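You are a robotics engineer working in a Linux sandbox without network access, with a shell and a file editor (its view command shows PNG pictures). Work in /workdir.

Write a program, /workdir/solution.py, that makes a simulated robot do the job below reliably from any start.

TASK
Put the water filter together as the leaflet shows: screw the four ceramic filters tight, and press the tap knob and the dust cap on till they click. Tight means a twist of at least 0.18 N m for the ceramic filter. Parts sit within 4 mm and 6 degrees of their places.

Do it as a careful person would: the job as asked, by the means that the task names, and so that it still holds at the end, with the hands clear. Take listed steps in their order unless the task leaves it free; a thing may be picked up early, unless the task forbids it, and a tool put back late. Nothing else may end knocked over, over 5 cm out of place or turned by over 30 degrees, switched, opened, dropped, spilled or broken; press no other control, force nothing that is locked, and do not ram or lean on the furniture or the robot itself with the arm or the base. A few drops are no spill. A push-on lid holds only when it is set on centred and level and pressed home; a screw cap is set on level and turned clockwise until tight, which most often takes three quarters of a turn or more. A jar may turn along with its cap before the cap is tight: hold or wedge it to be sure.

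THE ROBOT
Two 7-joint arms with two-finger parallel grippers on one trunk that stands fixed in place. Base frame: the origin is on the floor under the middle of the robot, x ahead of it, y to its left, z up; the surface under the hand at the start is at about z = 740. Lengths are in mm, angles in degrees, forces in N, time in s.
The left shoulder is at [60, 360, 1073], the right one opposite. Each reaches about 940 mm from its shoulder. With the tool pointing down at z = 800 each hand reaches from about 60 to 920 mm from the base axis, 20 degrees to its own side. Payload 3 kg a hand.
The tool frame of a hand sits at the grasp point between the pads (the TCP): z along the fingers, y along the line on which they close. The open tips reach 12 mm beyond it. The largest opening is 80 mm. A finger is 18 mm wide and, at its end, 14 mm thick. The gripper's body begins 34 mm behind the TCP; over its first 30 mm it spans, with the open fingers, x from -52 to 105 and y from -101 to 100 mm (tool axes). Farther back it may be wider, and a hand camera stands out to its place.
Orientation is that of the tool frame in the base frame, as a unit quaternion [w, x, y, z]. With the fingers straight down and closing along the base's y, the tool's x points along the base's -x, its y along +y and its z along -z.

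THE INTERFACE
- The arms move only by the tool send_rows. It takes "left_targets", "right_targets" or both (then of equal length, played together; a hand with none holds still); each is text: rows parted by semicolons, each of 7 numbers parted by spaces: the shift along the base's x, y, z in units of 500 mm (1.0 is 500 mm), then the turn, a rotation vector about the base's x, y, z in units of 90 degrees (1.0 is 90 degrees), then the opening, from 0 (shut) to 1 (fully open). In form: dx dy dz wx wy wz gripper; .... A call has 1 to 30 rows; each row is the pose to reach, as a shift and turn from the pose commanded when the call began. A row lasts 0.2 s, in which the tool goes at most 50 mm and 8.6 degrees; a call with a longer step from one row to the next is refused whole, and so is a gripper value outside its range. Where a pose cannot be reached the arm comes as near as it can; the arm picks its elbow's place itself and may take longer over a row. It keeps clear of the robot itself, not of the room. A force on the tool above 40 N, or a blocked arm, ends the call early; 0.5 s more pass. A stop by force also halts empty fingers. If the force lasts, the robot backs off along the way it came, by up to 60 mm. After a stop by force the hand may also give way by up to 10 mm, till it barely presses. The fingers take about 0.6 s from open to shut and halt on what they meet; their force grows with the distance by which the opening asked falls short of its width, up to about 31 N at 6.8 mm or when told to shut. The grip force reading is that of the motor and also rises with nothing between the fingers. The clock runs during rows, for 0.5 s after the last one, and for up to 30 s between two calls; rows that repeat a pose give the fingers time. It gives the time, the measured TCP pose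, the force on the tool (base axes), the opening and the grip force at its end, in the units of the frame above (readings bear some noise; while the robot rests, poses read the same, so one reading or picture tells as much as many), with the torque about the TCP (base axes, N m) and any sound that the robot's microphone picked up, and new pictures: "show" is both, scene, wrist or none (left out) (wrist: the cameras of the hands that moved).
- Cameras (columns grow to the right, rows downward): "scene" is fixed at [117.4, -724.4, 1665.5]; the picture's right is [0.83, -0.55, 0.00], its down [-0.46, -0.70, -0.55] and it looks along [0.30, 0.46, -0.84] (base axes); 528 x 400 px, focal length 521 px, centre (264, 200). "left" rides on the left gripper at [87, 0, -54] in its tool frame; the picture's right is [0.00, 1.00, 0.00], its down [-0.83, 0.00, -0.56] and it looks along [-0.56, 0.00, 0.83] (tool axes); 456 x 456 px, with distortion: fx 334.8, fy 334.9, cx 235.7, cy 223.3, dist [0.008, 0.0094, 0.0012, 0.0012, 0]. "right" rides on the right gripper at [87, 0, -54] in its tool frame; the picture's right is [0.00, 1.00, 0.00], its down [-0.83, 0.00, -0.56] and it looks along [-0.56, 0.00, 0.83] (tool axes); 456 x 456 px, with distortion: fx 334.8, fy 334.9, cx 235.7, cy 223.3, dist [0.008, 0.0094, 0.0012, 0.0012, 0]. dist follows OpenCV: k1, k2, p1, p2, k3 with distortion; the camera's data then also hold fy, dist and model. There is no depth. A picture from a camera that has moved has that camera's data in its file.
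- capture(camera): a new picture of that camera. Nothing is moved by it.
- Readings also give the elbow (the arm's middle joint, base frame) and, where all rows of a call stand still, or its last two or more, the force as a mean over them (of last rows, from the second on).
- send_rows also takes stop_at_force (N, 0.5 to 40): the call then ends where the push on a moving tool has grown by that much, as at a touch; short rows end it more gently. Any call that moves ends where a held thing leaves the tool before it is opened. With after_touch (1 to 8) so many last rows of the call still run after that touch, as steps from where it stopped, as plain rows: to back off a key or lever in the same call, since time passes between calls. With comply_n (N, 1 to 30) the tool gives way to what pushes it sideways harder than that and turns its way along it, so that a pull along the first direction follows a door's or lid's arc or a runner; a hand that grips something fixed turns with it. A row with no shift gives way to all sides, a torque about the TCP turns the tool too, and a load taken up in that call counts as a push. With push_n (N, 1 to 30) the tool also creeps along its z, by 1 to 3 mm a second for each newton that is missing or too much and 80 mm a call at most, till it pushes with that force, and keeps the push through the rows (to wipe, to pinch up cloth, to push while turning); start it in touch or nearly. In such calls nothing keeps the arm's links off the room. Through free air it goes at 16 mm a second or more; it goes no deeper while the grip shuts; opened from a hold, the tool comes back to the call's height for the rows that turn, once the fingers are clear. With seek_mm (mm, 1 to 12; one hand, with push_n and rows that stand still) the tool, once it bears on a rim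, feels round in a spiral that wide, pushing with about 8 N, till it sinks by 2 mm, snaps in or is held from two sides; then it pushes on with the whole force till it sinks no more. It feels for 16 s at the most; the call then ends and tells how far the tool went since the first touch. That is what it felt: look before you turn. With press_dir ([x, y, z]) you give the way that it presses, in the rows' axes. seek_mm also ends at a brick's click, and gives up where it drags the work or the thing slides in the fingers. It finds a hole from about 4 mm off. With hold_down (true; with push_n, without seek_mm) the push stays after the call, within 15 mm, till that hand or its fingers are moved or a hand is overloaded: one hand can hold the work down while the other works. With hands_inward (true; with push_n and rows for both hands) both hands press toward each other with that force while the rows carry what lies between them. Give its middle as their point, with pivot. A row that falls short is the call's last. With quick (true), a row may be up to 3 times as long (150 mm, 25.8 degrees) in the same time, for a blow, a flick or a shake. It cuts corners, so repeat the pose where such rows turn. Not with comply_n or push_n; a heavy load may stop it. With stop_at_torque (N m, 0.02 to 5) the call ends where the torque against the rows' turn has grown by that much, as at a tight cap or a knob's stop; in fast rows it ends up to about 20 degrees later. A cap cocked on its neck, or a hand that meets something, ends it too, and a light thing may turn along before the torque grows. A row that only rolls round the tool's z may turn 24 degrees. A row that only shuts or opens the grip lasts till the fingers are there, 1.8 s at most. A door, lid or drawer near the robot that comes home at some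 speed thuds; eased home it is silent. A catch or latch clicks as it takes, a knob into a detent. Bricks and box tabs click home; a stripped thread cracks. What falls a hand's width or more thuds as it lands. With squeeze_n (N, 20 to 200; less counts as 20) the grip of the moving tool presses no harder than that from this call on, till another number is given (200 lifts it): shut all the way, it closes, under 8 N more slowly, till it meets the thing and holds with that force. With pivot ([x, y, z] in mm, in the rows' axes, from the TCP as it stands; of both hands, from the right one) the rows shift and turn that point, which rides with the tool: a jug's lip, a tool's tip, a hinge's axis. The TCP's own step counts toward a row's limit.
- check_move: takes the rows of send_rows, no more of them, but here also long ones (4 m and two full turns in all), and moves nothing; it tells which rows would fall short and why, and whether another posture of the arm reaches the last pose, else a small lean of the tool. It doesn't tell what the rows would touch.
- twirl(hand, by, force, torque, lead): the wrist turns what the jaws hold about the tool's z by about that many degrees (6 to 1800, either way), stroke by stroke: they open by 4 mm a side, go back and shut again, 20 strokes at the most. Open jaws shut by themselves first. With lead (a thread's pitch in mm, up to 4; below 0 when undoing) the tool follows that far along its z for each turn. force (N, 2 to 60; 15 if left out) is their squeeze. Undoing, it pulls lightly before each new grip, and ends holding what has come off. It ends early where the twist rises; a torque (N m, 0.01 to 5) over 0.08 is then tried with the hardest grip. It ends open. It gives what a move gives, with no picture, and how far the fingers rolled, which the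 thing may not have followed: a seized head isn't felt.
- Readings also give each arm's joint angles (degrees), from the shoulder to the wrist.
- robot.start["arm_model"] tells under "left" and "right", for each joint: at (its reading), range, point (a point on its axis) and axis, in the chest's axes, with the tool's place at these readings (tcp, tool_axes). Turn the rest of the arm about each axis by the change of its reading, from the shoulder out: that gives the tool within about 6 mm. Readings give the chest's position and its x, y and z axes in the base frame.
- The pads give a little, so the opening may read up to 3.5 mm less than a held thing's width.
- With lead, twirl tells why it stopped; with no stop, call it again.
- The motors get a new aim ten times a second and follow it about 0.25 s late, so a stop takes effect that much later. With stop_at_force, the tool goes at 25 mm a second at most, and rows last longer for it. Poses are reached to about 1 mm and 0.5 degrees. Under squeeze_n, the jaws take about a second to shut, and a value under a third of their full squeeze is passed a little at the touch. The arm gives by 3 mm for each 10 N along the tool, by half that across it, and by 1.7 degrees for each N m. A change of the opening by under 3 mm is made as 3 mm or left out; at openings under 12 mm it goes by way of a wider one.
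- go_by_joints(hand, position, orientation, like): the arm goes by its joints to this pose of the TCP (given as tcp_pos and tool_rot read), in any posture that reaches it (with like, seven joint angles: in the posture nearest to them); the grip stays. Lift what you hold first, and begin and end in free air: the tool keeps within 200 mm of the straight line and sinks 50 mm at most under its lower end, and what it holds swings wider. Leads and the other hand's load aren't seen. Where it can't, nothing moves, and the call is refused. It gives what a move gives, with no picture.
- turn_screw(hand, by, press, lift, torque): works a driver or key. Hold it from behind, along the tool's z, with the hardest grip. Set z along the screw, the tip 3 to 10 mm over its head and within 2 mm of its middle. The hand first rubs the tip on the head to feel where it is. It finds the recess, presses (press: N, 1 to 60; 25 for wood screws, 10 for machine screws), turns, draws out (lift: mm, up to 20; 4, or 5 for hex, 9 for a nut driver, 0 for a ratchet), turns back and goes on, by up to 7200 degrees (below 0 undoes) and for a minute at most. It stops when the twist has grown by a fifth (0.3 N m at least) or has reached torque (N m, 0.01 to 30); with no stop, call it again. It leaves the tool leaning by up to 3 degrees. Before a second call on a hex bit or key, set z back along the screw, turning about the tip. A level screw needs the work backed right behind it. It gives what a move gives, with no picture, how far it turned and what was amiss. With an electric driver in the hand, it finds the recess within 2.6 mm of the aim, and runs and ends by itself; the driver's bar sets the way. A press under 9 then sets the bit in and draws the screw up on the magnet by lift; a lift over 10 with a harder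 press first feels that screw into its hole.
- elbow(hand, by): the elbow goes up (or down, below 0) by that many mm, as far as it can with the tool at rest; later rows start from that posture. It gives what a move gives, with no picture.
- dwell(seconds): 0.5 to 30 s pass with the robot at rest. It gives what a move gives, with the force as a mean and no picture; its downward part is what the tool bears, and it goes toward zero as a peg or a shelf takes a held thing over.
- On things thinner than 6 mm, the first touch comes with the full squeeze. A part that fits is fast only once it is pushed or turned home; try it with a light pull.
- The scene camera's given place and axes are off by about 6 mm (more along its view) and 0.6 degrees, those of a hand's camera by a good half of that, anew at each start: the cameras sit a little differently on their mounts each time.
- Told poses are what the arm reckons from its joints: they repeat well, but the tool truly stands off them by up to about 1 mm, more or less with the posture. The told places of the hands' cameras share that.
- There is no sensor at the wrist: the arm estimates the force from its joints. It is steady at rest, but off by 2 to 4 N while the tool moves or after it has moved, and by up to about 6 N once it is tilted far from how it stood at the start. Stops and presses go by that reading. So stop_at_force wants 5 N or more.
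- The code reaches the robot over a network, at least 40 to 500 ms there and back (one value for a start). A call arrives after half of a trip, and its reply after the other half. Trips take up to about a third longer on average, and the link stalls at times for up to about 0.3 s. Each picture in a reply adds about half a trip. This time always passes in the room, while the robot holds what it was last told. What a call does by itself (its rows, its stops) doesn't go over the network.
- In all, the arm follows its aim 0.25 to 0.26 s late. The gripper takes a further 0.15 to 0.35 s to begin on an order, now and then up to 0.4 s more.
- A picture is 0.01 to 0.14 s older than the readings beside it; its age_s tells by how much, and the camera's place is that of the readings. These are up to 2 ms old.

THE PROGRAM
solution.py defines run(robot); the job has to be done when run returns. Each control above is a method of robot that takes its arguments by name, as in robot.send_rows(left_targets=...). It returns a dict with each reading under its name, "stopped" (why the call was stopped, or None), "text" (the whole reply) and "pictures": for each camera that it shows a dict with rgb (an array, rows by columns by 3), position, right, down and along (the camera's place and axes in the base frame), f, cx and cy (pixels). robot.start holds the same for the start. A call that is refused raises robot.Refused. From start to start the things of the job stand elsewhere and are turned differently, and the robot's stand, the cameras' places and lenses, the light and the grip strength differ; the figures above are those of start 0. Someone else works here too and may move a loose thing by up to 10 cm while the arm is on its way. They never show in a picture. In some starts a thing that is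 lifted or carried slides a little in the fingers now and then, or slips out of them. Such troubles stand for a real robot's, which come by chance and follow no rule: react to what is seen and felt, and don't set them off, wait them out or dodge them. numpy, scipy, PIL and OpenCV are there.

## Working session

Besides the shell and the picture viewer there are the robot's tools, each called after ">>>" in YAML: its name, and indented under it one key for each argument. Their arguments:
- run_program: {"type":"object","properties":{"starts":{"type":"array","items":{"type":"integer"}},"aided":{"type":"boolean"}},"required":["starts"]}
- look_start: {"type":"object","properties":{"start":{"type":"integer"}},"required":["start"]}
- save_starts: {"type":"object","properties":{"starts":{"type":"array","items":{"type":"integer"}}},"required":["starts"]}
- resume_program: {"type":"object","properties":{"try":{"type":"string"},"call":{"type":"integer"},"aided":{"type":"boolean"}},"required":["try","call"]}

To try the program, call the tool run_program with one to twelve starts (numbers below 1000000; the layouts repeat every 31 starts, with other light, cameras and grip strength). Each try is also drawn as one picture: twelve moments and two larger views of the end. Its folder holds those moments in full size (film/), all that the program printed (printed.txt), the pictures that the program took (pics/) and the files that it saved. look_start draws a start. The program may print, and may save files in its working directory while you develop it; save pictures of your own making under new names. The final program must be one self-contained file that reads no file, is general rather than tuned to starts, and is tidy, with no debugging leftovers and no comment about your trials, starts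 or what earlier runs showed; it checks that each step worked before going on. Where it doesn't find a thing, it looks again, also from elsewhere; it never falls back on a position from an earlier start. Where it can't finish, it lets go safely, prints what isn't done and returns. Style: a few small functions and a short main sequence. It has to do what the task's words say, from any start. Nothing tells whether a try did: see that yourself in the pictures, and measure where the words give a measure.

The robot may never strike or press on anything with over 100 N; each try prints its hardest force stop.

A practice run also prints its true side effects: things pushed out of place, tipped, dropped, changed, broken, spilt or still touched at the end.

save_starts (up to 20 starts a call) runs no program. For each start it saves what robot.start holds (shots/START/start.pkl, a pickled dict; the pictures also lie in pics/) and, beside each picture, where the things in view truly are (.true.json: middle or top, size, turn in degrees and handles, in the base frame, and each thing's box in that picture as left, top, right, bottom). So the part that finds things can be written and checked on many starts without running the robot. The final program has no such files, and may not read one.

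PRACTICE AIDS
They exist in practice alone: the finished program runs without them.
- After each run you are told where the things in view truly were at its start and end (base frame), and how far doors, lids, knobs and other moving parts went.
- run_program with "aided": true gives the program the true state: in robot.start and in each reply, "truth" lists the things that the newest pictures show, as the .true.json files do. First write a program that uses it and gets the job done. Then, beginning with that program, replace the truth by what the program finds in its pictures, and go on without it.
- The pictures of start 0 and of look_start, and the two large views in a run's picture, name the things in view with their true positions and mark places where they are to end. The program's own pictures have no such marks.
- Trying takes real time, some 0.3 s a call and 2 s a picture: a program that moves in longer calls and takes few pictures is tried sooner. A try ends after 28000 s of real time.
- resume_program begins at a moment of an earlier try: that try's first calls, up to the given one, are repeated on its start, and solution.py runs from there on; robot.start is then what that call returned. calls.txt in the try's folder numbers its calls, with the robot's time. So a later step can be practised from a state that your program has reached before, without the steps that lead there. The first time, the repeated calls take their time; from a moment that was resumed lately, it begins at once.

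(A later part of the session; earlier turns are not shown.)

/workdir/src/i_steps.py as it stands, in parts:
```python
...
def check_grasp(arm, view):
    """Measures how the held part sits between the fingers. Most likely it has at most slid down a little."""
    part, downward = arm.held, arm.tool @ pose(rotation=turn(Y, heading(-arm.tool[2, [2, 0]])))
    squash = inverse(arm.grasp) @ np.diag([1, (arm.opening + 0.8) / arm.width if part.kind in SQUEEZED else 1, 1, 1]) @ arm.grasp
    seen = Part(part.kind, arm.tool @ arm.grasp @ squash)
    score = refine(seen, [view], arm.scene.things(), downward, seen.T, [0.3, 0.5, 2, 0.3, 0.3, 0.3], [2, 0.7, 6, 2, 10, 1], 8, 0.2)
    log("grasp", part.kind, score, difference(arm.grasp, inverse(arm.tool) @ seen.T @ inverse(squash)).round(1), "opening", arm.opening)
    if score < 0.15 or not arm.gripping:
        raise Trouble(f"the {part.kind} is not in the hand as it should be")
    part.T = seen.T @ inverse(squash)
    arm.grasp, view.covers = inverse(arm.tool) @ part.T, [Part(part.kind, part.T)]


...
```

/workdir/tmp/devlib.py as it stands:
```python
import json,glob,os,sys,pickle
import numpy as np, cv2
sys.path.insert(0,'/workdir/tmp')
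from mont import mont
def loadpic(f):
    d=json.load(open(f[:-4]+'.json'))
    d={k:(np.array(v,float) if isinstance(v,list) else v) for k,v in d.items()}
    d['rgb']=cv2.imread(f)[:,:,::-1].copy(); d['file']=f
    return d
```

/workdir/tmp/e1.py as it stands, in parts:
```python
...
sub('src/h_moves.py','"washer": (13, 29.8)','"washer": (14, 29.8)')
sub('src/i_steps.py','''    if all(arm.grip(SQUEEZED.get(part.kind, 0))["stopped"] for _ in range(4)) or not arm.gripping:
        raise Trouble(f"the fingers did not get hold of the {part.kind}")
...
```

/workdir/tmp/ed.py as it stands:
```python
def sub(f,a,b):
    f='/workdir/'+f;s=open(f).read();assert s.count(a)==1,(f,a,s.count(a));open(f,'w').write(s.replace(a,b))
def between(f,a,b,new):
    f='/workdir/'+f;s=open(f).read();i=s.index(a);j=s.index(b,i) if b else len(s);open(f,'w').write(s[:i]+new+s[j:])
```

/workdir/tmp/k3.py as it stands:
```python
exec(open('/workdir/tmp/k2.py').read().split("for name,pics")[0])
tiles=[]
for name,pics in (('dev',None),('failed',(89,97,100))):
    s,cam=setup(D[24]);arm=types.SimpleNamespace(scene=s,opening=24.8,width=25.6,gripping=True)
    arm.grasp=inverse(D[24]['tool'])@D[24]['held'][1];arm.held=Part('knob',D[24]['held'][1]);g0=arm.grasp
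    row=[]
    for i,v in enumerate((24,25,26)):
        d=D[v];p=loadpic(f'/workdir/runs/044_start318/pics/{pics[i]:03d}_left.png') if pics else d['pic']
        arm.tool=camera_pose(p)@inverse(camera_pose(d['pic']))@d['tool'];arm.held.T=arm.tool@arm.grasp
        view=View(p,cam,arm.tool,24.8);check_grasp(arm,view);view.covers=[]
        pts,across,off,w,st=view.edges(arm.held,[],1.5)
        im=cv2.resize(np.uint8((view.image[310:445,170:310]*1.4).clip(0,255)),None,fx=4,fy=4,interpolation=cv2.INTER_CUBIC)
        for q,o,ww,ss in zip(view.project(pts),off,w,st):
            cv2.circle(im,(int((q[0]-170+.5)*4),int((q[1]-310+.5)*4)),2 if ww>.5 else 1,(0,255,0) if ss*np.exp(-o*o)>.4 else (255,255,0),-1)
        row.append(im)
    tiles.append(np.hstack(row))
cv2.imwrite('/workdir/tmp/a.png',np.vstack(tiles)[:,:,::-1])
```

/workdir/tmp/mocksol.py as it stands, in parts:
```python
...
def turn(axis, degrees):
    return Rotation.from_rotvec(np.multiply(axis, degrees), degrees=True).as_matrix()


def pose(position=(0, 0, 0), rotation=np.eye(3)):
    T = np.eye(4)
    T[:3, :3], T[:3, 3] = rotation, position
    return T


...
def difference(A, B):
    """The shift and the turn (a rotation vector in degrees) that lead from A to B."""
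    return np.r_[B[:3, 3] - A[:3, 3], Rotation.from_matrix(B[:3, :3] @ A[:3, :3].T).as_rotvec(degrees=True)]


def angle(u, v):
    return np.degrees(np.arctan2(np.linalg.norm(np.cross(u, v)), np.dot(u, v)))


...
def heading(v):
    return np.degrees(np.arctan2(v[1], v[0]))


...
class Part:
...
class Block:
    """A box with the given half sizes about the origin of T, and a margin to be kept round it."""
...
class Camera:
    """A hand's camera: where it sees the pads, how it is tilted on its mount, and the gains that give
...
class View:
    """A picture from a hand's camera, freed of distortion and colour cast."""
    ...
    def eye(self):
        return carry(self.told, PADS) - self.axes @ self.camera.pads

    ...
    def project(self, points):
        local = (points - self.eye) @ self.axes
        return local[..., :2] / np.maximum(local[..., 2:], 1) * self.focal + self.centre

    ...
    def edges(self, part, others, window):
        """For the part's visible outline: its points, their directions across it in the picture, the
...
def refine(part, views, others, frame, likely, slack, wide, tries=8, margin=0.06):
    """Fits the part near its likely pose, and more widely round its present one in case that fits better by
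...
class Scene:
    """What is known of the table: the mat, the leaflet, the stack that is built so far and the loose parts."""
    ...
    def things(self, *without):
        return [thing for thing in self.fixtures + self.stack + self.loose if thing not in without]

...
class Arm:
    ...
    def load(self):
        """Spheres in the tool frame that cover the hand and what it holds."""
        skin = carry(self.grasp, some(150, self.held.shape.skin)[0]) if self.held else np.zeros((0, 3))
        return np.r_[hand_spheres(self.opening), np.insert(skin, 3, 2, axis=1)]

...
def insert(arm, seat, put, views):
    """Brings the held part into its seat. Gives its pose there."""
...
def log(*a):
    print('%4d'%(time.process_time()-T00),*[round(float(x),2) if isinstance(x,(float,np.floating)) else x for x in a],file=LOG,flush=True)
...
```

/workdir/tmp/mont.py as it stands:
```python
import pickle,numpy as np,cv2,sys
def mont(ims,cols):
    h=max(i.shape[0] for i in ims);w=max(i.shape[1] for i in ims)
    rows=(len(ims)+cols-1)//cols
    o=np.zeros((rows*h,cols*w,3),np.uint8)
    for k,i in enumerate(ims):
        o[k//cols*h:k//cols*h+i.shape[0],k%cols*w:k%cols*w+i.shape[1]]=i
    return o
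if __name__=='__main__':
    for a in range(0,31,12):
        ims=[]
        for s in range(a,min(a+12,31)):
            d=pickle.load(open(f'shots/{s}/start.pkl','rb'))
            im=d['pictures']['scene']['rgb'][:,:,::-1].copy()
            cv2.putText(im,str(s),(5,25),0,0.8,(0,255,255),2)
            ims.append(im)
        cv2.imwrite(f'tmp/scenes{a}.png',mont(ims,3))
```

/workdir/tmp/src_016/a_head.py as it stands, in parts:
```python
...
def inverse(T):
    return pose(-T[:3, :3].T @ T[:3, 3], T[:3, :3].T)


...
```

View /workdir/tmp/a.png

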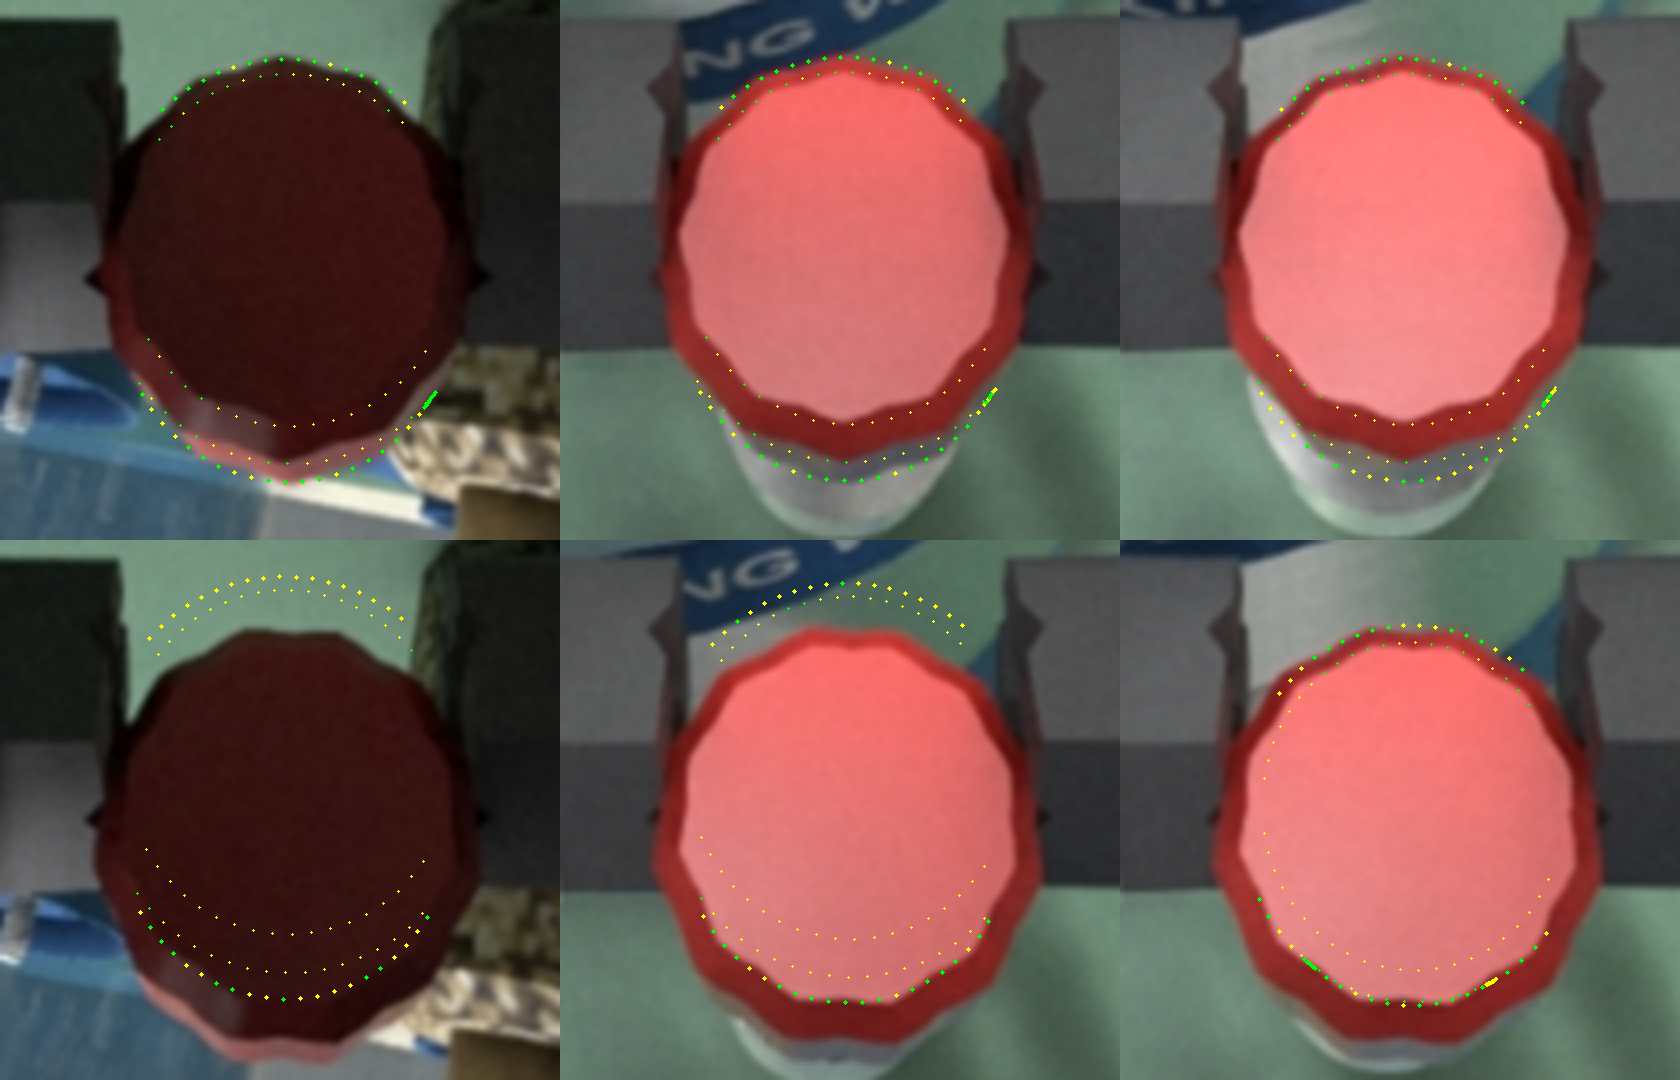

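```bash
cd /workdir; export OMP_NUM_THREADS=1 OPENBLAS_NUM_THREADS=1; cat > tmp/k4.py <<'EOF'
import pickle,glob,re,os
out=[]
for f in sorted(glob.glob('/workdir/runs/0*/log.txt')):
    r=os.path.dirname(f)
    if not glob.glob(r+'/v0*.pkl'): continue
    seq=[]
    for l in open(f):
        m=re.match(r'(?:v\d+)*v(\d+)\s+\d+ grasp knob',l)
        if m and os.path.exists(f'{r}/v{int(m.group(1)):03d}.pkl'): seq.append(int(m.group(1)))
    if len(seq)>=3:
        ds=[pickle.load(open(f'{r}/v{v:03d}.pkl','rb')) for v in seq[-3:]]
        if 'snap' in ds[0] and ds[0]['held']:
            out.append((r,seq[-3:],bool(ds[0].get('truth'))));print(out[-1])
pickle.dump(out,open('/workdir/tmp/knobviews.pkl','wb'))
EOF
python tmp/k4.py
```

```text
('/workdir/runs/016_start34', [2, 3, 4], True)
('/workdir/runs/017_start32', [35, 36, 37], True)
('/workdir/runs/017_start34', [22, 23, 24], True)
('/workdir/runs/022_start64', [26, 27, 28], True)
('/workdir/runs/022_start66', [22, 23, 24], True)
('/workdir/runs/022_start67', [22, 23, 24], True)
('/workdir/runs/022_start68', [22, 23, 24], True)
('/workdir/runs/022_start69', [32, 33, 34], True)
('/workdir/runs/027_start62', [25, 26, 27], True)
('/workdir/runs/027_start66', [2, 3, 4], True)
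('/workdir/runs/027_start67', [2, 3, 4], True)
('/workdir/runs/027_start68', [2, 3, 4], True)
('/workdir/runs/028_start49', [63, 64, 65], True)
('/workdir/runs/028_start50', [28, 29, 30], True)
('/workdir/runs/028_start60', [22, 23, 24], True)
('/workdir/runs/028_start92', [95, 96, 97], True)
('/workdir/runs/029_start101', [34, 35, 36], True)
('/workdir/runs/029_start105', [31, 32, 33], True)
('/workdir/runs/029_start111', [24, 25, 26], True)
('/workdir/runs/029_start114', [24, 25, 26], True)
('/workdir/runs/029_start93', [28, 29, 30], True)
('/workdir/runs/031_start127', [24, 25, 26], True)
('/workdir/runs/031_start128', [24, 25, 26], True)
('/workdir/runs/031_start129', [32, 33, 34], True)
('/workdir/runs/031_start130', [24, 25, 26], True)
('/workdir/runs/031_start135', [28, 29, 30], True)
('/workdir/runs/031_start137', [32, 33, 34], True)
('/workdir/runs/033_start139', [14, 15, 16], True)
('/workdir/runs/033_start141', [21, 22, 23], True)
('/workdir/runs/035_start159', [24, 25, 26], True)
('/workdir/runs/035_start169', [28, 29, 30], True)
('/workdir/runs/035_start170', [41, 42, 43], True)
('/workdir/runs/035_start171', [37, 38, 39], True)
('/workdir/runs/035_start172', [24, 25, 26], True)
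('/workdir/runs/035_start175', [24, 25, 26], True)
('/workdir/runs/036_start208', [49, 50, 51], True)
('/workdir/runs/036_start209', [32, 33, 34], True)
('/workdir/runs/036_start210', [24, 25, 26], True)
('/workdir/runs/036_start211', [24, 25, 26], True)
('/workdir/runs/036_start212', [24, 25, 26], True)
('/workdir/runs/036_start213', [24, 25, 26], True)
('/workdir/runs/037_start200', [28, 29, 30], True)
('/workdir/runs/037_start202', [24, 25, 26], True)
('/workdir/runs/037_start214', [24, 25, 26], True)
('/workdir/runs/037_start221', [24, 25, 26], True)
('/workdir/runs/037_start239', [32, 33, 34], True)
('/workdir/runs/037_start241', [24, 25, 26], True)
('/workdir/runs/039_start270', [42, 43, 44], True)
('/workdir/runs/039_start272', [24, 25, 26], True)
('/workdir/runs/039_start273', [24, 25, 26], True)
('/workdir/runs/039_start274', [24, 25, 26], True)
('/workdir/runs/039_start275', [24, 25, 26], True)
('/workdir/runs/039_start276', [24, 25, 26], True)
('/workdir/runs/048_start318', [24, 25, 26], True)
```

```bash
cd /workdir; export OMP_NUM_THREADS=1 OPENBLAS_NUM_THREADS=1; cat > tmp/k5.py <<'EOF'
import sys; sys.path.insert(0,'/workdir/tmp')
import pickle, numpy as np, cv2, glob, types
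from devlib import loadpic
src=''.join(open(f).read() for f in sorted(glob.glob('/workdir/src/[a-z]_*.py')))
def log(*a): pass
exec(src)
np.set_printoptions(suppress=True,linewidth=170,precision=1)
def setup(d):
    s=Scene();sn=d['snap'];s.mat=Block(*sn['mat']);s.fixtures=[Block(*b) for b in sn['leaf']];s.stack=[Part(*p) for p in sn['stack']];s.loose=[Part(*p) for p in sn['loose']]
    cam=Camera(d['pic']);cam.pads,cam.tilt,cam.gains=d['pads'],d['tilt'],d['gains'];return s,cam
def variant(narrow,wide,margin,own=True,tries=8):
    def check(arm,view):
        part=arm.held
        up=part.axis if own else Z
        frame=arm.tool@pose(rotation=turn(Y,heading(-(up@arm.tool[:3,:3])[[2,0]])))
        seen=Part('knob',arm.tool@arm.grasp)
        score=refine(seen,[view],arm.scene.things(),frame,seen.T,narrow,wide,tries,margin)
        part.T=seen.T;arm.grasp=inverse(arm.tool)@part.T
        return score
    return check
N=[0.3,0.5,2,0.3,0.3,0.3]
V={'cur':variant(N,[2,0.7,6,2,10,1],0.2,False),
   'm05':variant(N,[2,0.7,6,2,10,1],0.05,False),
   'own':variant([1,0.5,1,0.3,0.3,0.3],[4,0.7,1.5,0.5,2,0.5],0.03),
   'own2':variant([1,0.5,1,0.3,0.3,0.3],[4,0.7,1.5,0.5,2,0.5],0.08),
   'own3':variant([1,0.5,1,0.3,0.3,0.3],[4,0.5,1,0.3,0.3,0.3],0.0),
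   }
seqs=pickle.load(open('/workdir/tmp/knobviews.pkl','rb'))
if __name__=='__main__':
  for name in sys.argv[1:]:
    E=[]
    for r,vs,_ in seqs[::1]:
        ds=[pickle.load(open(f'{r}/v{v:03d}.pkl','rb')) for v in vs]
        t=[t for t in ds[-1]['truth'] if 'knob' in t['name']]
        if not t or 'tool' not in ds[0]: continue
        s,cam=setup(ds[0]);views=[View(d['pic'],cam,d['tool'],d['opening']) for d in ds];row=[]
        for dz in (0,4,-4):
            arm=types.SimpleNamespace(scene=s,held=Part('knob',np.eye(4)));arm.grasp=pose([0,0,dz])@inverse(ds[0]['tool'])@ds[0]['held'][1]
            sc=[]
            for d,view in zip(ds,views):
                arm.tool=d['tool'];arm.held.T=arm.tool@arm.grasp;sc.append(V[name](arm,view))
            e=arm.held.middle-t[0]['centre'];row.append([np.hypot(*e[:2]),abs(e[2]),abs(angle(arm.held.axis,Z)-t[0]['tilt']),min(sc)])
        E.append(row)
    E=np.array(E);print(name,len(E))
    for i,dz in enumerate((0,4,-4)):
        print(' dz',dz,'lat med/max',np.median(E[:,i,0]).round(1),np.sort(E[:,i,0])[-5:],'n>2.5',(E[:,i,0]>2.5).sum(),'z',np.median(E[:,i,1]).round(1),np.sort(E[:,i,1])[-4:],'tilt',np.sort(E[:,i,2])[-3:],'minscore',np.sort(E[:,i,3]*100)[:3])
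EOF
(time python tmp/k5.py cur own own3) > tmp/o1.txt 2>&1 & python tmp/k5.py m05 own2 > tmp/o2.txt 2>&1; wait; cat tmp/o1.txt tmp/o2.txt
```

```text
Traceback (most recent call last):
  File "/workdir/tmp/k5.py", line 36, in <module>
    s,cam=setup(ds[0]);views=[View(d['pic'],cam,d['tool'],d['opening']) for d in ds];row=[]
          ~~~~~^^^^^^^
  File "/workdir/tmp/k5.py", line 10, in setup
    cam=Camera(d['pic']);cam.pads,cam.tilt,cam.gains=d['pads'],d['tilt'],d['gains'];return s,cam
                                                     ~^^^^^^^^
KeyError: 'pads'

real	0m0.582s
user	0m0.488s
sys	0m0.064s
Traceback (most recent call last):
  File "/workdir/tmp/k5.py", line 36, in <module>
    s,cam=setup(ds[0]);views=[View(d['pic'],cam,d['tool'],d['opening']) for d in ds];row=[]
          ~~~~~^^^^^^^
  File "/workdir/tmp/k5.py", line 10, in setup
    cam=Camera(d['pic']);cam.pads,cam.tilt,cam.gains=d['pads'],d['tilt'],d['gains'];return s,cam
                                                     ~^^^^^^^^
KeyError: 'pads'
```

```bash
cd /workdir; export OMP_NUM_THREADS=1 OPENBLAS_NUM_THREADS=1; sed -i "s/if not t or 'tool' not in ds\[0\]: continue/if not t or 'pads' not in ds[0]: continue/" tmp/k5.py
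(time python tmp/k5.py cur own own3) > tmp/o1.txt 2>&1 & python tmp/k5.py m05 own2 > tmp/o2.txt 2>&1; wait; cat tmp/o1.txt tmp/o2.txt
```

```text
cur 53
 dz 0 lat med/max 0.8 [2.1 2.4 2.7 3.  3.2] n>2.5 3 z 1.1 [2.4 2.5 2.9 4.2] tilt [5.9 6.6 7.7] minscore [27.7 31.7 39.3]
 dz 4 lat med/max 1.1 [4.4 4.9 5.4 5.5 5.7] n>2.5 10 z 1.4 [10.4 11.5 11.5 12.6] tilt [6.  6.5 9.7] minscore [7.3 7.6 8. ]
 dz -4 lat med/max 1.0 [2.1 2.2 2.3 3.  5.7] n>2.5 2 z 1.0 [2.2 2.6 2.7 3.4] tilt [8.5 8.7 9.3] minscore [1.9 6.2 7.1]
own 53
 dz 0 lat med/max 0.8 [2.3 2.8 3.  3.  3.6] n>2.5 4 z 1.0 [2.  2.  2.4 3.3] tilt [2.6 4.  4.3] minscore [28.1 40.5 42.4]
 dz 4 lat med/max 0.9 [2.2 2.3 3.  3.  3.7] n>2.5 3 z 1.3 [2.4 2.5 2.6 6.3] tilt [2.5 4.  4.4] minscore [7.1 7.1 7.7]
 dz -4 lat med/max 0.9 [2.3 3.  3.1 3.6 4. ] n>2.5 4 z 0.8 [1.8 1.8 2.1 2.3] tilt [1.8 3.9 4.4] minscore [ 1.5  7.2 33.2]
own3 53
 dz 0 lat med/max 0.8 [2.2 2.7 3.  3.1 3.7] n>2.5 4 z 1.1 [2.  2.1 2.4 2.8] tilt [3.  3.7 4. ] minscore [38.9 42.7 43.7]
 dz 4 lat med/max 0.9 [2.1 2.7 3.  3.1 3.7] n>2.5 4 z 1.3 [2.4 2.5 2.8 6.3] tilt [3.  3.7 4. ] minscore [16.3 28.3 43.7]
 dz -4 lat med/max 0.9 [2.7 3.1 3.1 3.7 4. ] n>2.5 6 z 0.8 [1.8 2.2 2.4 2.8] tilt [3.  3.7 4. ] minscore [ 1.9  7.8 30. ]

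real	4m55.100s
user	4m53.171s
sys	0m0.425s
m05 53
 dz 0 lat med/max 1.0 [2.7 2.7 3.  3.2 5.2] n>2.5 5 z 1.3 [3.8 4.2 4.4 6.8] tilt [ 7.7  7.8 10.2] minscore [42.7 43.2 45. ]
 dz 4 lat med/max 1.0 [2.8 3.  3.  3.4 5.6] n>2.5 6 z 1.4 [ 4.8  6.5 10.4 11. ] tilt [ 5.7  5.8 19.4] minscore [ 7.3  8.  14.9]
 dz -4 lat med/max 1.0 [3.  3.  3.1 3.3 5.7] n>2.5 6 z 1.3 [3.7 4.2 5.6 6.8] tilt [ 8.   8.5 10.8] minscore [ 1.9 15.1 26.5]
own2 53
 dz 0 lat med/max 0.8 [1.8 2.  3.  3.1 3.6] n>2.5 3 z 1.1 [2.  2.  2.4 3.4] tilt [2.5 3.7 4. ] minscore [23.1 40.4 42.4]
 dz 4 lat med/max 0.9 [2.1 2.2 3.  3.  3.7] n>2.5 3 z 1.4 [2.5 2.6 2.9 6.3] tilt [2.5 4.  4.4] minscore [7.1 7.1 7.7]
 dz -4 lat med/max 0.9 [2.1 2.6 3.  3.6 4. ] n>2.5 4 z 0.8 [1.8 1.9 2.1 2.2] tilt [2.4 3.9 4.4] minscore [1.5 3.5 3.5]
```

```bash
cd /workdir; export OMP_NUM_THREADS=1 OPENBLAS_NUM_THREADS=1; cp -r src tmp/bak_044; python - <<'EOF'
import sys; sys.path.insert(0,'/workdir/tmp')
from ed import sub
sub('src/i_steps.py','''    part, downward = arm.held, arm.tool @ pose(rotation=turn(Y, heading(-arm.tool[2, [2, 0]])))
    squash''','''    part, slant, narrow, wide, margin = arm.held, heading(-arm.tool[2, [2, 0]]), [0.3, 0.5, 2, 0.3, 0.3, 0.3], [2, 0.7, 6, 2, 10, 1], 0.2
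    if part.kind == "knob":  # the camera sees it end-on, so only a shift across the line of sight can be told
        slant, narrow, wide, margin = -58, [1, 0.5, 1, 0.3, 0.3, 0.3], [4, 0.5, 1, 0.3, 0.3, 0.3], 0
    squash''')
sub('src/i_steps.py','''arm.scene.things(), downward, seen.T, [0.3, 0.5, 2, 0.3, 0.3, 0.3], [2, 0.7, 6, 2, 10, 1], 8, 0.2)''','''arm.scene.things(), arm.tool @ pose(rotation=turn(Y, slant)), seen.T, narrow, wide, 8, margin)''')
EOF
python tmp/k3.py | grep -v '^ '; cat >> tmp/k5.py <<'EOF'
EOF
python - <<'EOF'
s=open('/workdir/tmp/k5.py').read()
s=s.replace("seqs=pickle","""def los(arm,view):
    arm.opening,arm.width,arm.gripping=25,25.6,True;view.covers=[]
    try: check_grasp(arm,view);return 1
    except Trouble: return 0
V['los']=los
seqs=pickle""")
open('/workdir/tmp/k5.py','w').write(s)
EOF
python tmp/k5.py los
```

```text
los 53
 dz 0 lat med/max 0.8 [1.7 1.9 3.1 3.4 4.9] n>2.5 3 z 1.1 [2.  2.1 2.4 2.7] tilt [3.  3.7 4. ] minscore [100. 100. 100.]
 dz 4 lat med/max 0.9 [2.9 3.  3.1 3.7 7.5] n>2.5 5 z 1.7 [3.2 3.5 4.4 5.4] tilt [3.  3.7 4. ] minscore [  0. 100. 100.]
 dz -4 lat med/max 0.9 [2.3 2.3 2.7 2.7 3.9] n>2.5 3 z 0.7 [2.1 2.1 2.5 3.1] tilt [3.  3.7 4. ] minscore [  0. 100. 100.]
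```

View /workdir/tmp/a.png

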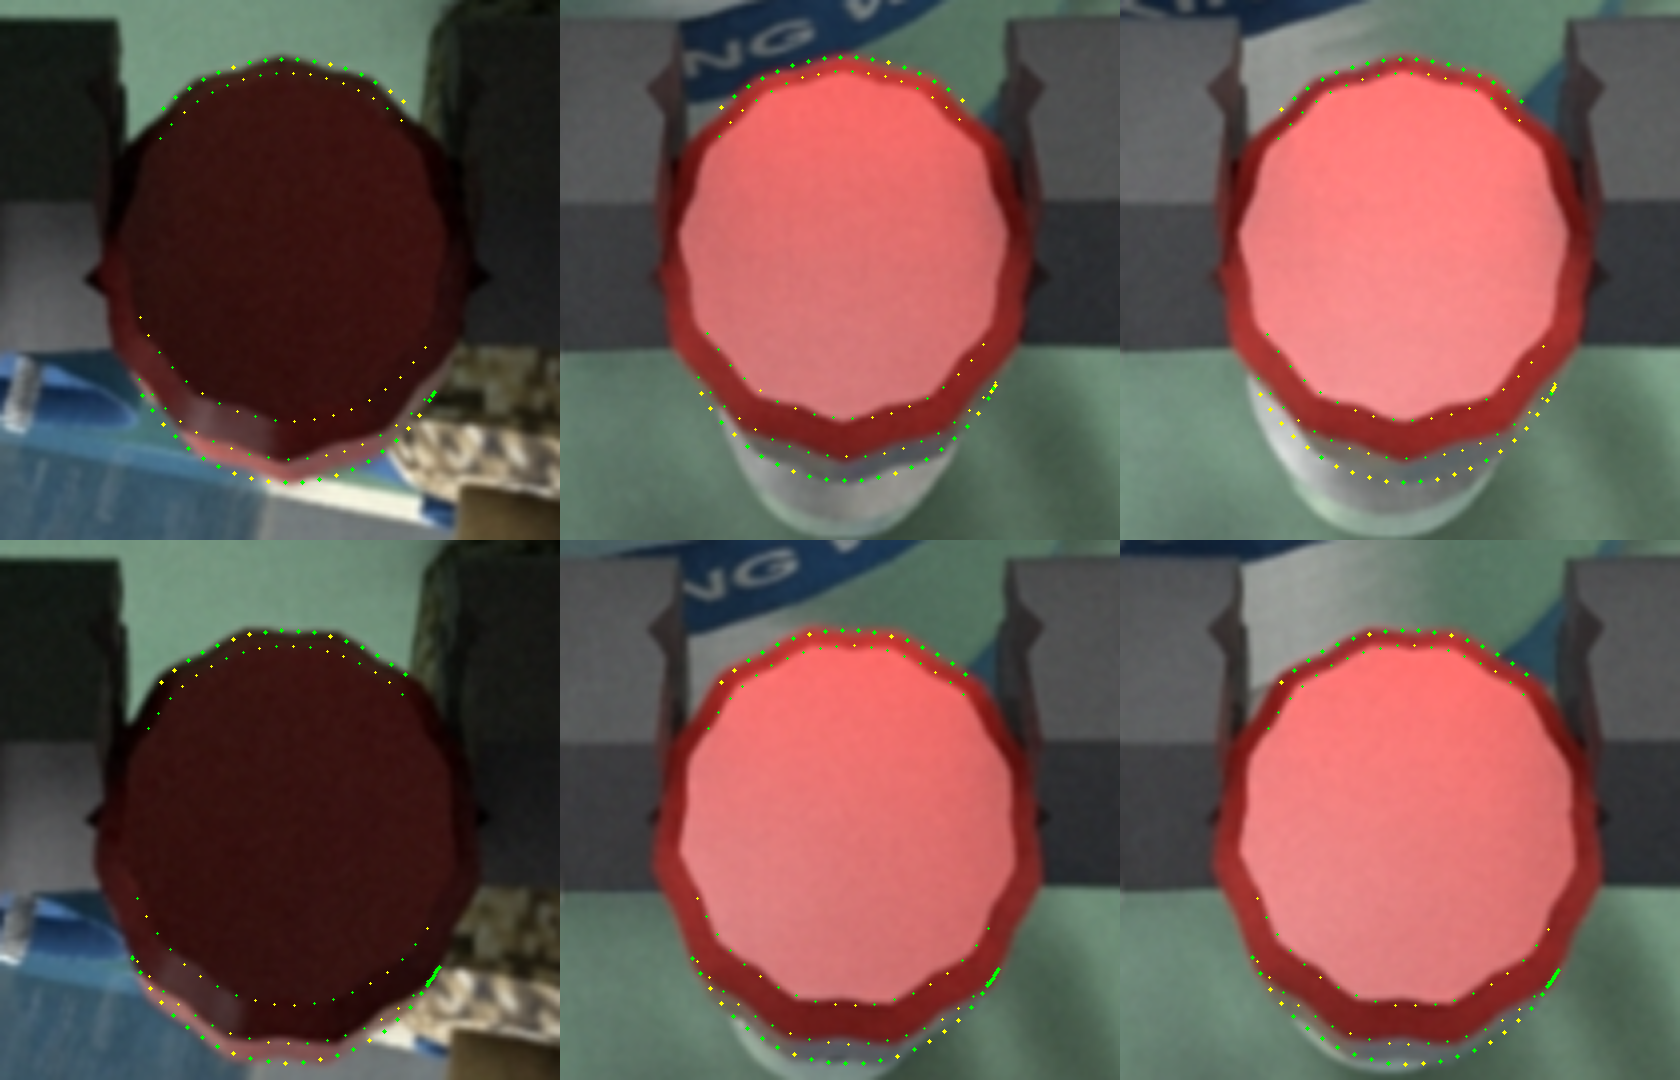

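```bash
cd /workdir; export OMP_NUM_THREADS=1 OPENBLAS_NUM_THREADS=1; cat > tmp/k6.py <<'EOF'
exec(open('/workdir/tmp/k5.py').read().split("if __name__")[0])
tiles=[]
for r,vs,_ in seqs:
    ds=[pickle.load(open(f'{r}/v{v:03d}.pkl','rb')) for v in vs]
    t=[t for t in ds[-1]['truth'] if 'knob' in t['name']]
    if not t or 'pads' not in ds[0]: continue
    s,cam=setup(ds[0]);views=[View(d['pic'],cam,d['tool'],d['opening']) for d in ds]
    arm=types.SimpleNamespace(scene=s,held=Part('knob',np.eye(4)));arm.grasp=inverse(ds[0]['tool'])@ds[0]['held'][1];g0=arm.grasp
    row=[];errs=[]
    for d,view in zip(ds,views):
        arm.tool=d['tool'];arm.held.T=arm.tool@arm.grasp;V['los'](arm,view);view.covers=[]
        pts,across,off,w,st=view.edges(arm.held,[],1.5)
        im=cv2.resize(np.uint8((view.image[290:450,160:320]*1.3).clip(0,255)),None,fx=2.4,fy=2.4,interpolation=cv2.INTER_CUBIC)
        for q,o,ww,ss in zip(view.project(pts),off,w,st):
            cv2.circle(im,(int((q[0]-160+.5)*2.4),int((q[1]-290+.5)*2.4)),1,(0,255,0) if ss*np.exp(-o*o)>.4 else (255,255,0),-1)
        row.append(im);tt=[t for t in d['truth'] if 'knob' in t['name']]
        errs.append((arm.tool[:3,:3].T@(arm.held.middle-tt[0]['centre'])).round(1).tolist() if tt else None)
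    e=arm.held.middle-t[0]['centre']
    if np.hypot(*e[:2])>2.5:
        print(r,e,'slant',angle(g0[:3,2],-Z).round(),errs,difference(g0,arm.grasp),t[0]['tilt']);tiles.append(np.hstack(row))
cv2.imwrite('/workdir/tmp/a.png',np.vstack(tiles)[:,:,::-1])
EOF
python tmp/k6.py
```

```text
/workdir/runs/028_start60 [ 3.1  0.3 -1.1] slant 56.0 [[-2.1, -0.9, 2.5], [-0.2, 0.2, 2.9], [-0.8, 0.3, 3.2]] [-1.2  0.   1.4  0.  -0.1 -0. ] 0
/workdir/runs/029_start114 [ 3.2 -1.1 -0.3] slant 64.0 [[-2.3, -0.2, 1.5], [-1.1, -0.3, 3.5], [-1.2, -0.2, 3.1]] [-1.  -0.1  2.2  0.  -0.  -0.1] 1
/workdir/runs/037_start200 [ 4.8 -0.9 -0.1] slant 56.0 [[-4.4, 0.2, 6.1], [-2.5, 0.7, 5.2], [-2.6, 0.9, 4.0]] [-0.7 -0.  -2.1  0.  -0.  -0. ] 2
```

View /workdir/tmp/a.png

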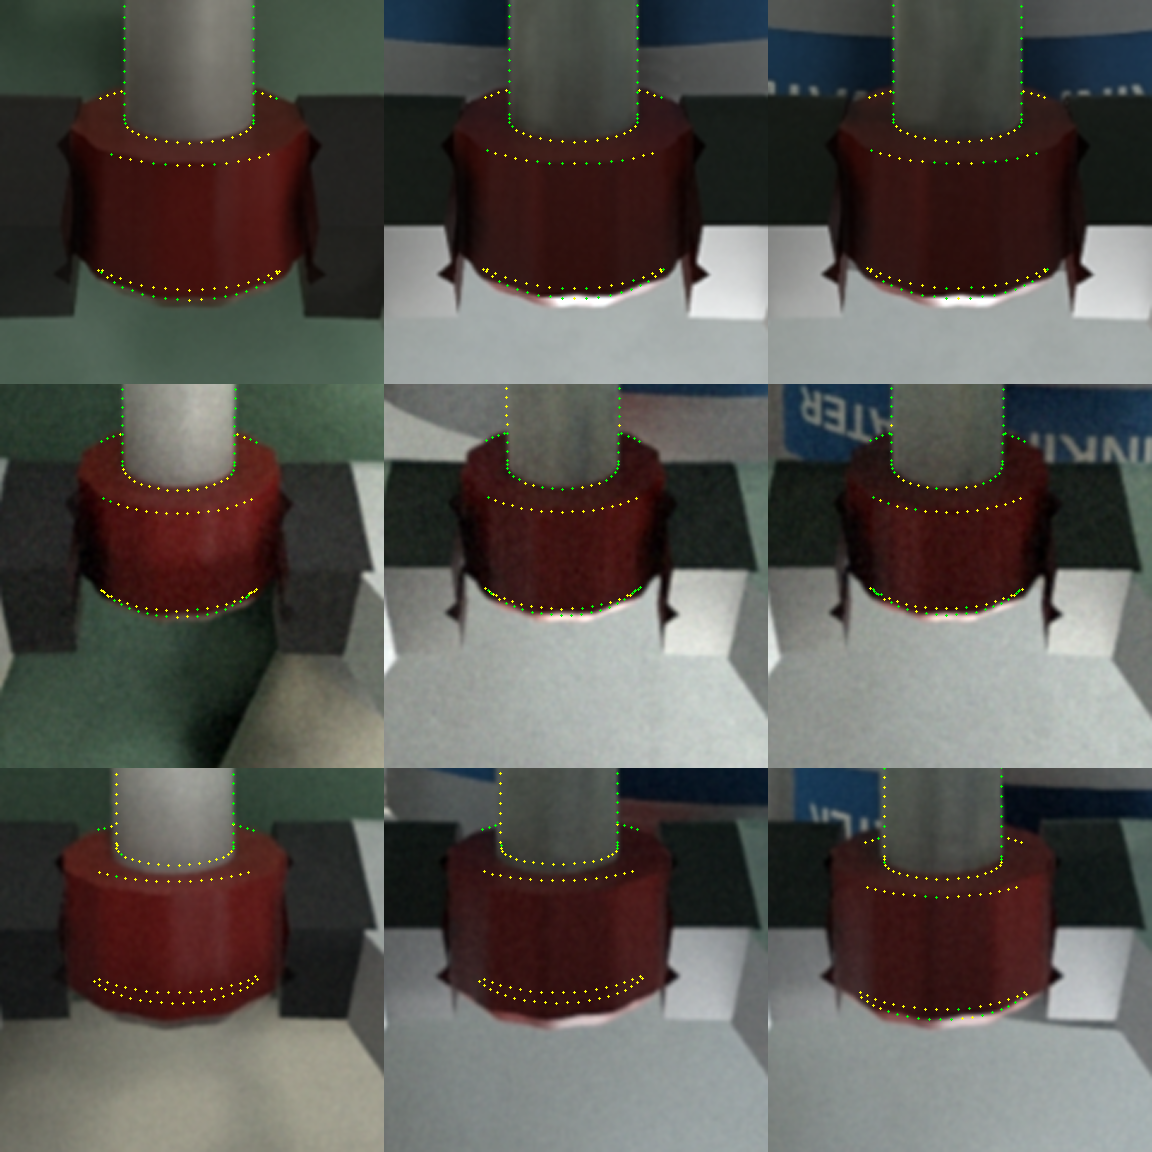

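```bash
cd /workdir; export OMP_NUM_THREADS=1 OPENBLAS_NUM_THREADS=1; python - <<'EOF'
import sys; sys.path.insert(0,'/workdir/tmp')
from ed import sub
sub('src/i_steps.py','''    if part.kind == "knob":  # the camera sees it end-on, so only a shift across the line of sight can be told
''','''    if part.kind == "knob" and angle(part.axis, view.eye - part.middle) < 40:  # seen end-on, it shows only a shift across the view
''')
EOF
python tmp/k5.py los; grep -h "stop_at_force': \(26\|32\|38\)" runs/0[2-4]*/log.txt | grep -c . ; grep -h "stop_at_force': \(26\|32\|38\)" runs/0[2-4]*/log.txt | grep -v 'heard' | cut -c1-230; grep -h -B1 "stop_at_force': 26" runs/03*/log.txt | grep -v '^--' | cut -c1-60,130-230 | head -60
```

```text
los 53
 dz 0 lat med/max 0.8 [1.7 1.9 2.4 3.  3.2] n>2.5 2 z 1.1 [2.1 2.4 2.5 2.7] tilt [3.  4.  5.9] minscore [100. 100. 100.]
 dz 4 lat med/max 0.9 [1.9 2.  3.  3.  3.4] n>2.5 3 z 1.7 [3.2 3.5 4.4 5.4] tilt [3.  4.  5.8] minscore [  0. 100. 100.]
 dz -4 lat med/max 1.0 [2.1 2.2 2.3 2.7 3.9] n>2.5 2 z 0.6 [1.9 2.  2.  2.5] tilt [4.  4.  4.5] minscore [  0. 100. 100.]
103
 101   call 75 send_rows {'stop_at_force': 26} | stopped in row 11 (right hand): the force on the tool changed by as much as was asked; the comm [] [0.8, 0.3, -2.0] [387.3  24.2 843.6]
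   9   call 37 send_rows {'stop_at_force': 26} | stopped in row 11 (right hand): the force on the tool changed by as much as was asked; the comm [] [0.6, -1.5, 1.5] [387.6  22.5 843.8]
  96   call 82 send_rows {'stop_at_force': 26} | stopped in row 13 (right hand): the force on the tool changed by as much as was asked; the comm [] [0.0, 1.2, 1.7] [489.   18.2 846.1]
 114   call 113 send_rows {'stop_at_force': 26} | stopped in row 12 (right hand): the force on the tool changed by as much as was asked; the comm [] [-4.7, 0.3, 0.2] [490.   18.6 841.2]
 125   call 118 send_rows {'stop_at_force': 26} | stopped in row 11 (left hand): the force on the tool changed by as much as was asked; the comma [] [-0.8, 0.6, 0.2] [520.1  94.8 842.6]
 108   call 90 send_rows {'stop_at_force': 26} | stopped in row 10 (right hand): the force on the tool changed by as much as was asked; the comm [] [1.4, 1.1, 1.0] [ 387.7 -100.9  845.8]
 111   call 109 send_rows {'stop_at_force': 26} | stopped in row 14 (right hand): the force on the tool changed by as much as was asked; the comm [] [-3.8, -3.4, 2.7] [492.7  84.3 844.1]
 119   call 84 send_rows {'stop_at_force': 26} | stopped in row 11 (left hand): the force on the tool changed by as much as was asked; the comma [] [2.3, -2.1, 1.1] [486.7  18.4 846.8]
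 133   call 115 send_rows {'stop_at_force': 26} | stopped in row 10 (right hand): the force on the tool changed by as much as was asked; the comm [] [1.4, 0.3, 1.8] [389.5 -78.1 843.8]
 135   call 127 send_rows {'stop_at_force': 26} | stopped in row 12 (right hand): the force on the tool changed by as much as was asked; the comm [] [3.5, 0.9, 4.0] [433.6 122.7 845.4]
  27   call 82 send_rows {'stop_at_force': 26} | stopped in row 10 (left hand): the force on the tool changed by as much as was asked; the comma [] [-2.5, 1.7, -0.4] [440.5  68.6 843.7]
 106   call 107 send_rows {'stop_at_force': 26} | stopped in row 10 (right hand): the force on the tool changed by as much as was asked; the comm [] [3.0, 1.7, 7.2] [387.5  71.7 846.8]
 126   call 156 send_rows {'stop_at_force': 26} | stopped in row 12 (left hand): the force on the tool changed by as much as was asked; the comma [] [1.1, 0.3, 3.4] [392.7 -60.2 846.3]
 108   call 92 send_rows {'stop_at_force': 26} | stopped in row 12 (left hand): the force on the tool changed by as much as was asked; the comma [] [-2.0, 1.5, 3.5] [436.9 -34.1 844. ]
 163   call 219 send_rows {'stop_at_force': 26} | stopped in row 12 (right hand): the force on the tool changed by as much as was asked; the comm [] [-2.0, 2.4, 1.2] [436.8 -23.6 846.4]
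 159   call 127 send_rows {'stop_at_force': 26} | stopped in row 10 (right hand): the force on the tool changed by as much as was asked; the comm [] [1.5, -2.4, 3.5] [438.4 -27.  844.2]
 143   call 87 send_rows {'stop_at_force': 26} | stopped in row 13 (right hand): the force on the tool changed by as much as was asked; the comm [] [-5.5, -5.0, 3.1] [589.2  22.8 842.8]
 149   call 85 send_rows {'stop_at_force': 26} | stopped in row 13 (right hand): the force on the tool changed by as much as was asked; the comm [] [-2.3, -0.2, 0.7] [488.1 122.6 843.3]
 119 down [-0.3 -0.3  3.1  0.   0.   0.2] 2.5
 119   call 84 send_rows {'stop_at_force': 26} | stopped in sked; the comma [] [2.3, -2.1, 1.1] [486.7  18.4 846.8]
v27v28 120 inspect knob 0.71 [-0.3 -0.1  1.5 -0.5  1.2  0.3]
 120   call 93 send_rows {'stop_at_force': 26} | stopped in sked; the comma ['heard: snap'] [-0.5, -2.3, 2.3] [486.1  16.9 861.6]
 262 down [ 0.5 -0.2  1.5 -0.4  0.1  0.3] 5.0
 262   call 795 send_rows {'stop_at_force': 26} |  ['heard: 
 116 down [-0.2  0.5  2.5  0.1 -0.  -0.1] -1.8
 116   call 84 send_rows {'stop_at_force': 26} | stopped in asked; the comm ['heard: snap'] [-4.1, -1.2, -1.5] [385.3  22.8 840.7]
 139 down [-0.1  0.1  1.3 -0.  -0.1 -0.2] 7.9
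 139   call 114 send_rows {'stop_at_force': 26} | stopped in asked; the comm ['heard: snap'] [-1.3, 1.5, 2.3] [388.8  22.6 843.9]
 291 down [ 0.5  0.2  1.   0.2 -0.4 -0.1] 8.3
 291   call 822 send_rows {'stop_at_force': 26} |  ['heard: 
 104 down [-0.4  0.1  2.7 -0.2  0.5  0.1] 0.9
 104   call 84 send_rows {'stop_at_force': 26} | stopped in asked; the comm ['heard: snap'] [-1.3, -1.0, -2.5] [387.7  70.2 840.7]
 253 down [ 0.1  0.1  1.2 -0.1  0.3 -0.1] 5.0
 253   call 805 send_rows {'stop_at_force': 26} | stopped inasked; the comma ['heard: snap'] [0.1, 0.4, 0.5] [ 496.7   70.5 1038.7]
 133 down [ 0.9 -0.1  4.  -0.4 -0.2 -0.1] 0.2
 133   call 115 send_rows {'stop_at_force': 26} | stopped in asked; the comm [] [1.4, 0.3, 1.8] [389.5 -78.1 843.8]
v31v32 133 inspect knob 0.63 [ 1.  -0.   2.6 -0.8 -2.3 -0.3]
 133   call 124 send_rows {'stop_at_force': 26} | stopped in asked; the comm ['heard: snap'] [-1.2, -0.2, 2.5] [385.1 -73.7 859.8]
 334 down [ 0.2  0.7  1.1 -0.1  0.  -0.3] 5.1
 334   call 956 send_rows {'stop_at_force': 26} | stopped in asked; the comm ['heard: snap'] [1.5, 1.7, 2.3] [ 487.9  -76.2 1037.7]
 135 down [ 1.2 -0.3  3.5 -0.3 -0.1 -0.3] 3.0
 135   call 127 send_rows {'stop_at_force': 26} | stopped in asked; the comm [] [3.5, 0.9, 4.0] [433.6 122.7 845.4]
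v35v36 135 inspect knob 0.69 [-1.3  0.6  0.  -0.  -0.  -0. ]
 135   call 136 send_rows {'stop_at_force': 26} | stopped in asked; the comm ['heard: snap'] [1.5, 1.9, 6.0] [434.1 124.2 860.1]
 277 down [ 0.6  0.6  0.5  0.   0.1 -0. ] 5.1
 277   call 833 send_rows {'stop_at_force': 26} |  ['heard: 
  27 down [-0.1  0.1  1.9 -0.1 -0.1  0. ] 0.4
  27   call 82 send_rows {'stop_at_force': 26} | stopped in sked; the comma [] [-2.5, 1.7, -0.4] [440.5  68.6 843.7]
  35 down [-0.4  0.7  3.2  0.3 -0.2 -0.1] 0.0
  35   call 113 send_rows {'stop_at_force': 26} | stopped in asked; the comm ['heard: snap'] [-2.5, -1.6, -1.0] [488.3  21.  841. ]
 115 down [-0.2 -0.1  1.7  0.2 -0.2  0.3] -0.3
 115   call 84 send_rows {'stop_at_force': 26} | stopped in asked; the comm ['heard: snap'] [1.0, -4.6, -1.6] [385.1  23.5 840.1]
 393 down [-0.1 -0.1  1.4 -0.2 -0.3 -0.3] 6.0
 393   call 992 send_rows {'stop_at_force': 26} | stopped in asked; the comm ['heard: snap'] [0.8, -0.5, 2.3] [ 497.3   22.9 1035.5]
 106 down [ 1.  -0.2  4.9  0.2 -0.3  0.1] 3.4
 106   call 107 send_rows {'stop_at_force': 26} | stopped in asked; the comm [] [3.0, 1.7, 7.2] [387.5  71.7 846.8]
v31v32 106 inspect knob 0.64 [ 0.7  0.9  0.2  0.   0.  -0. ]
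 106   call 116 send_rows {'stop_at_force': 26} | stopped in asked; the comm ['heard: snap'] [1.8, 2.6, 6.5] [387.9  73.8 861.4]
 121 down [-2.7  0.2  4.8 -0.3  0.2  0.1] -2.2
 121   call 164 send_rows {'stop_at_force': 26} |  ['heard: 
 260 down [-0.1  0.4  0.   0.3 -0.3  0.1] 1.6
 260   call 838 send_rows {'stop_at_force': 26} |  ['heard: 
 126 down [ 0.4 -1.8  1.4 -0.1 -0.1 -0.1] 7.5
 126   call 156 send_rows {'stop_at_force': 26} | stopped inasked; the comma [] [1.1, 0.3, 3.4] [392.7 -60.2 846.3]
v40v41 127 inspect knob 0.66 [ 0.8 -1.6  0.   0.   0.  -0. ]
 127   call 165 send_rows {'stop_at_force': 26} | stopped inasked; the comma ['heard: snap'] [0.3, 1.4, 3.5] [391.9 -62.1 861.1]
 107 down [-0.4 -0.1  2.1 -0.4  0.1 -0.1] 4.4
 107   call 85 send_rows {'stop_at_force': 26} | stopped in asked; the comm ['heard: snap'] [1.9, -0.6, 3.2] [487.8  22.9 842.1]
 265 down [ 0.5  0.1  1.3  0.1 -0.1 -0.1] 6.9
 265   call 803 send_rows {'stop_at_force': 26} |  ['heard: 
 108 down [ 0.2  1.8  1.5 -0.2  0.2  0. ] 2.4
 108   call 92 send_rows {'stop_at_force': 26} | stopped in sked; the comma [] [-2.0, 1.5, 3.5] [436.9 -34.1 844. ]
v27v28 109 inspect knob 0.66 [ 0.3  2.6  0.1 -0.   0.  -0. ]
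 109   call 101 send_rows {'stop_at_force': 26} | stopped inasked; the comma ['heard: snap'] [-1.5, -1.1, 6.3] [435.  -36.4 859.6]
 338 down [-0.   0.7  1.4  0.   0.1  0.2] 3.5
 338   call 824 send_rows {'stop_at_force': 26} | stopped in asked; the comm ['heard: snap'] [-1.9, -0.5, 1.0] [ 538.7  -30.7 1036.6]
 163 down [-0.2  1.   0.6  0.  -0.4 -0.1] 4.9
 163   call 219 send_rows {'stop_at_force': 26} | stopped in asked; the comm [] [-2.0, 2.4, 1.2] [436.8 -23.6 846.4]
```

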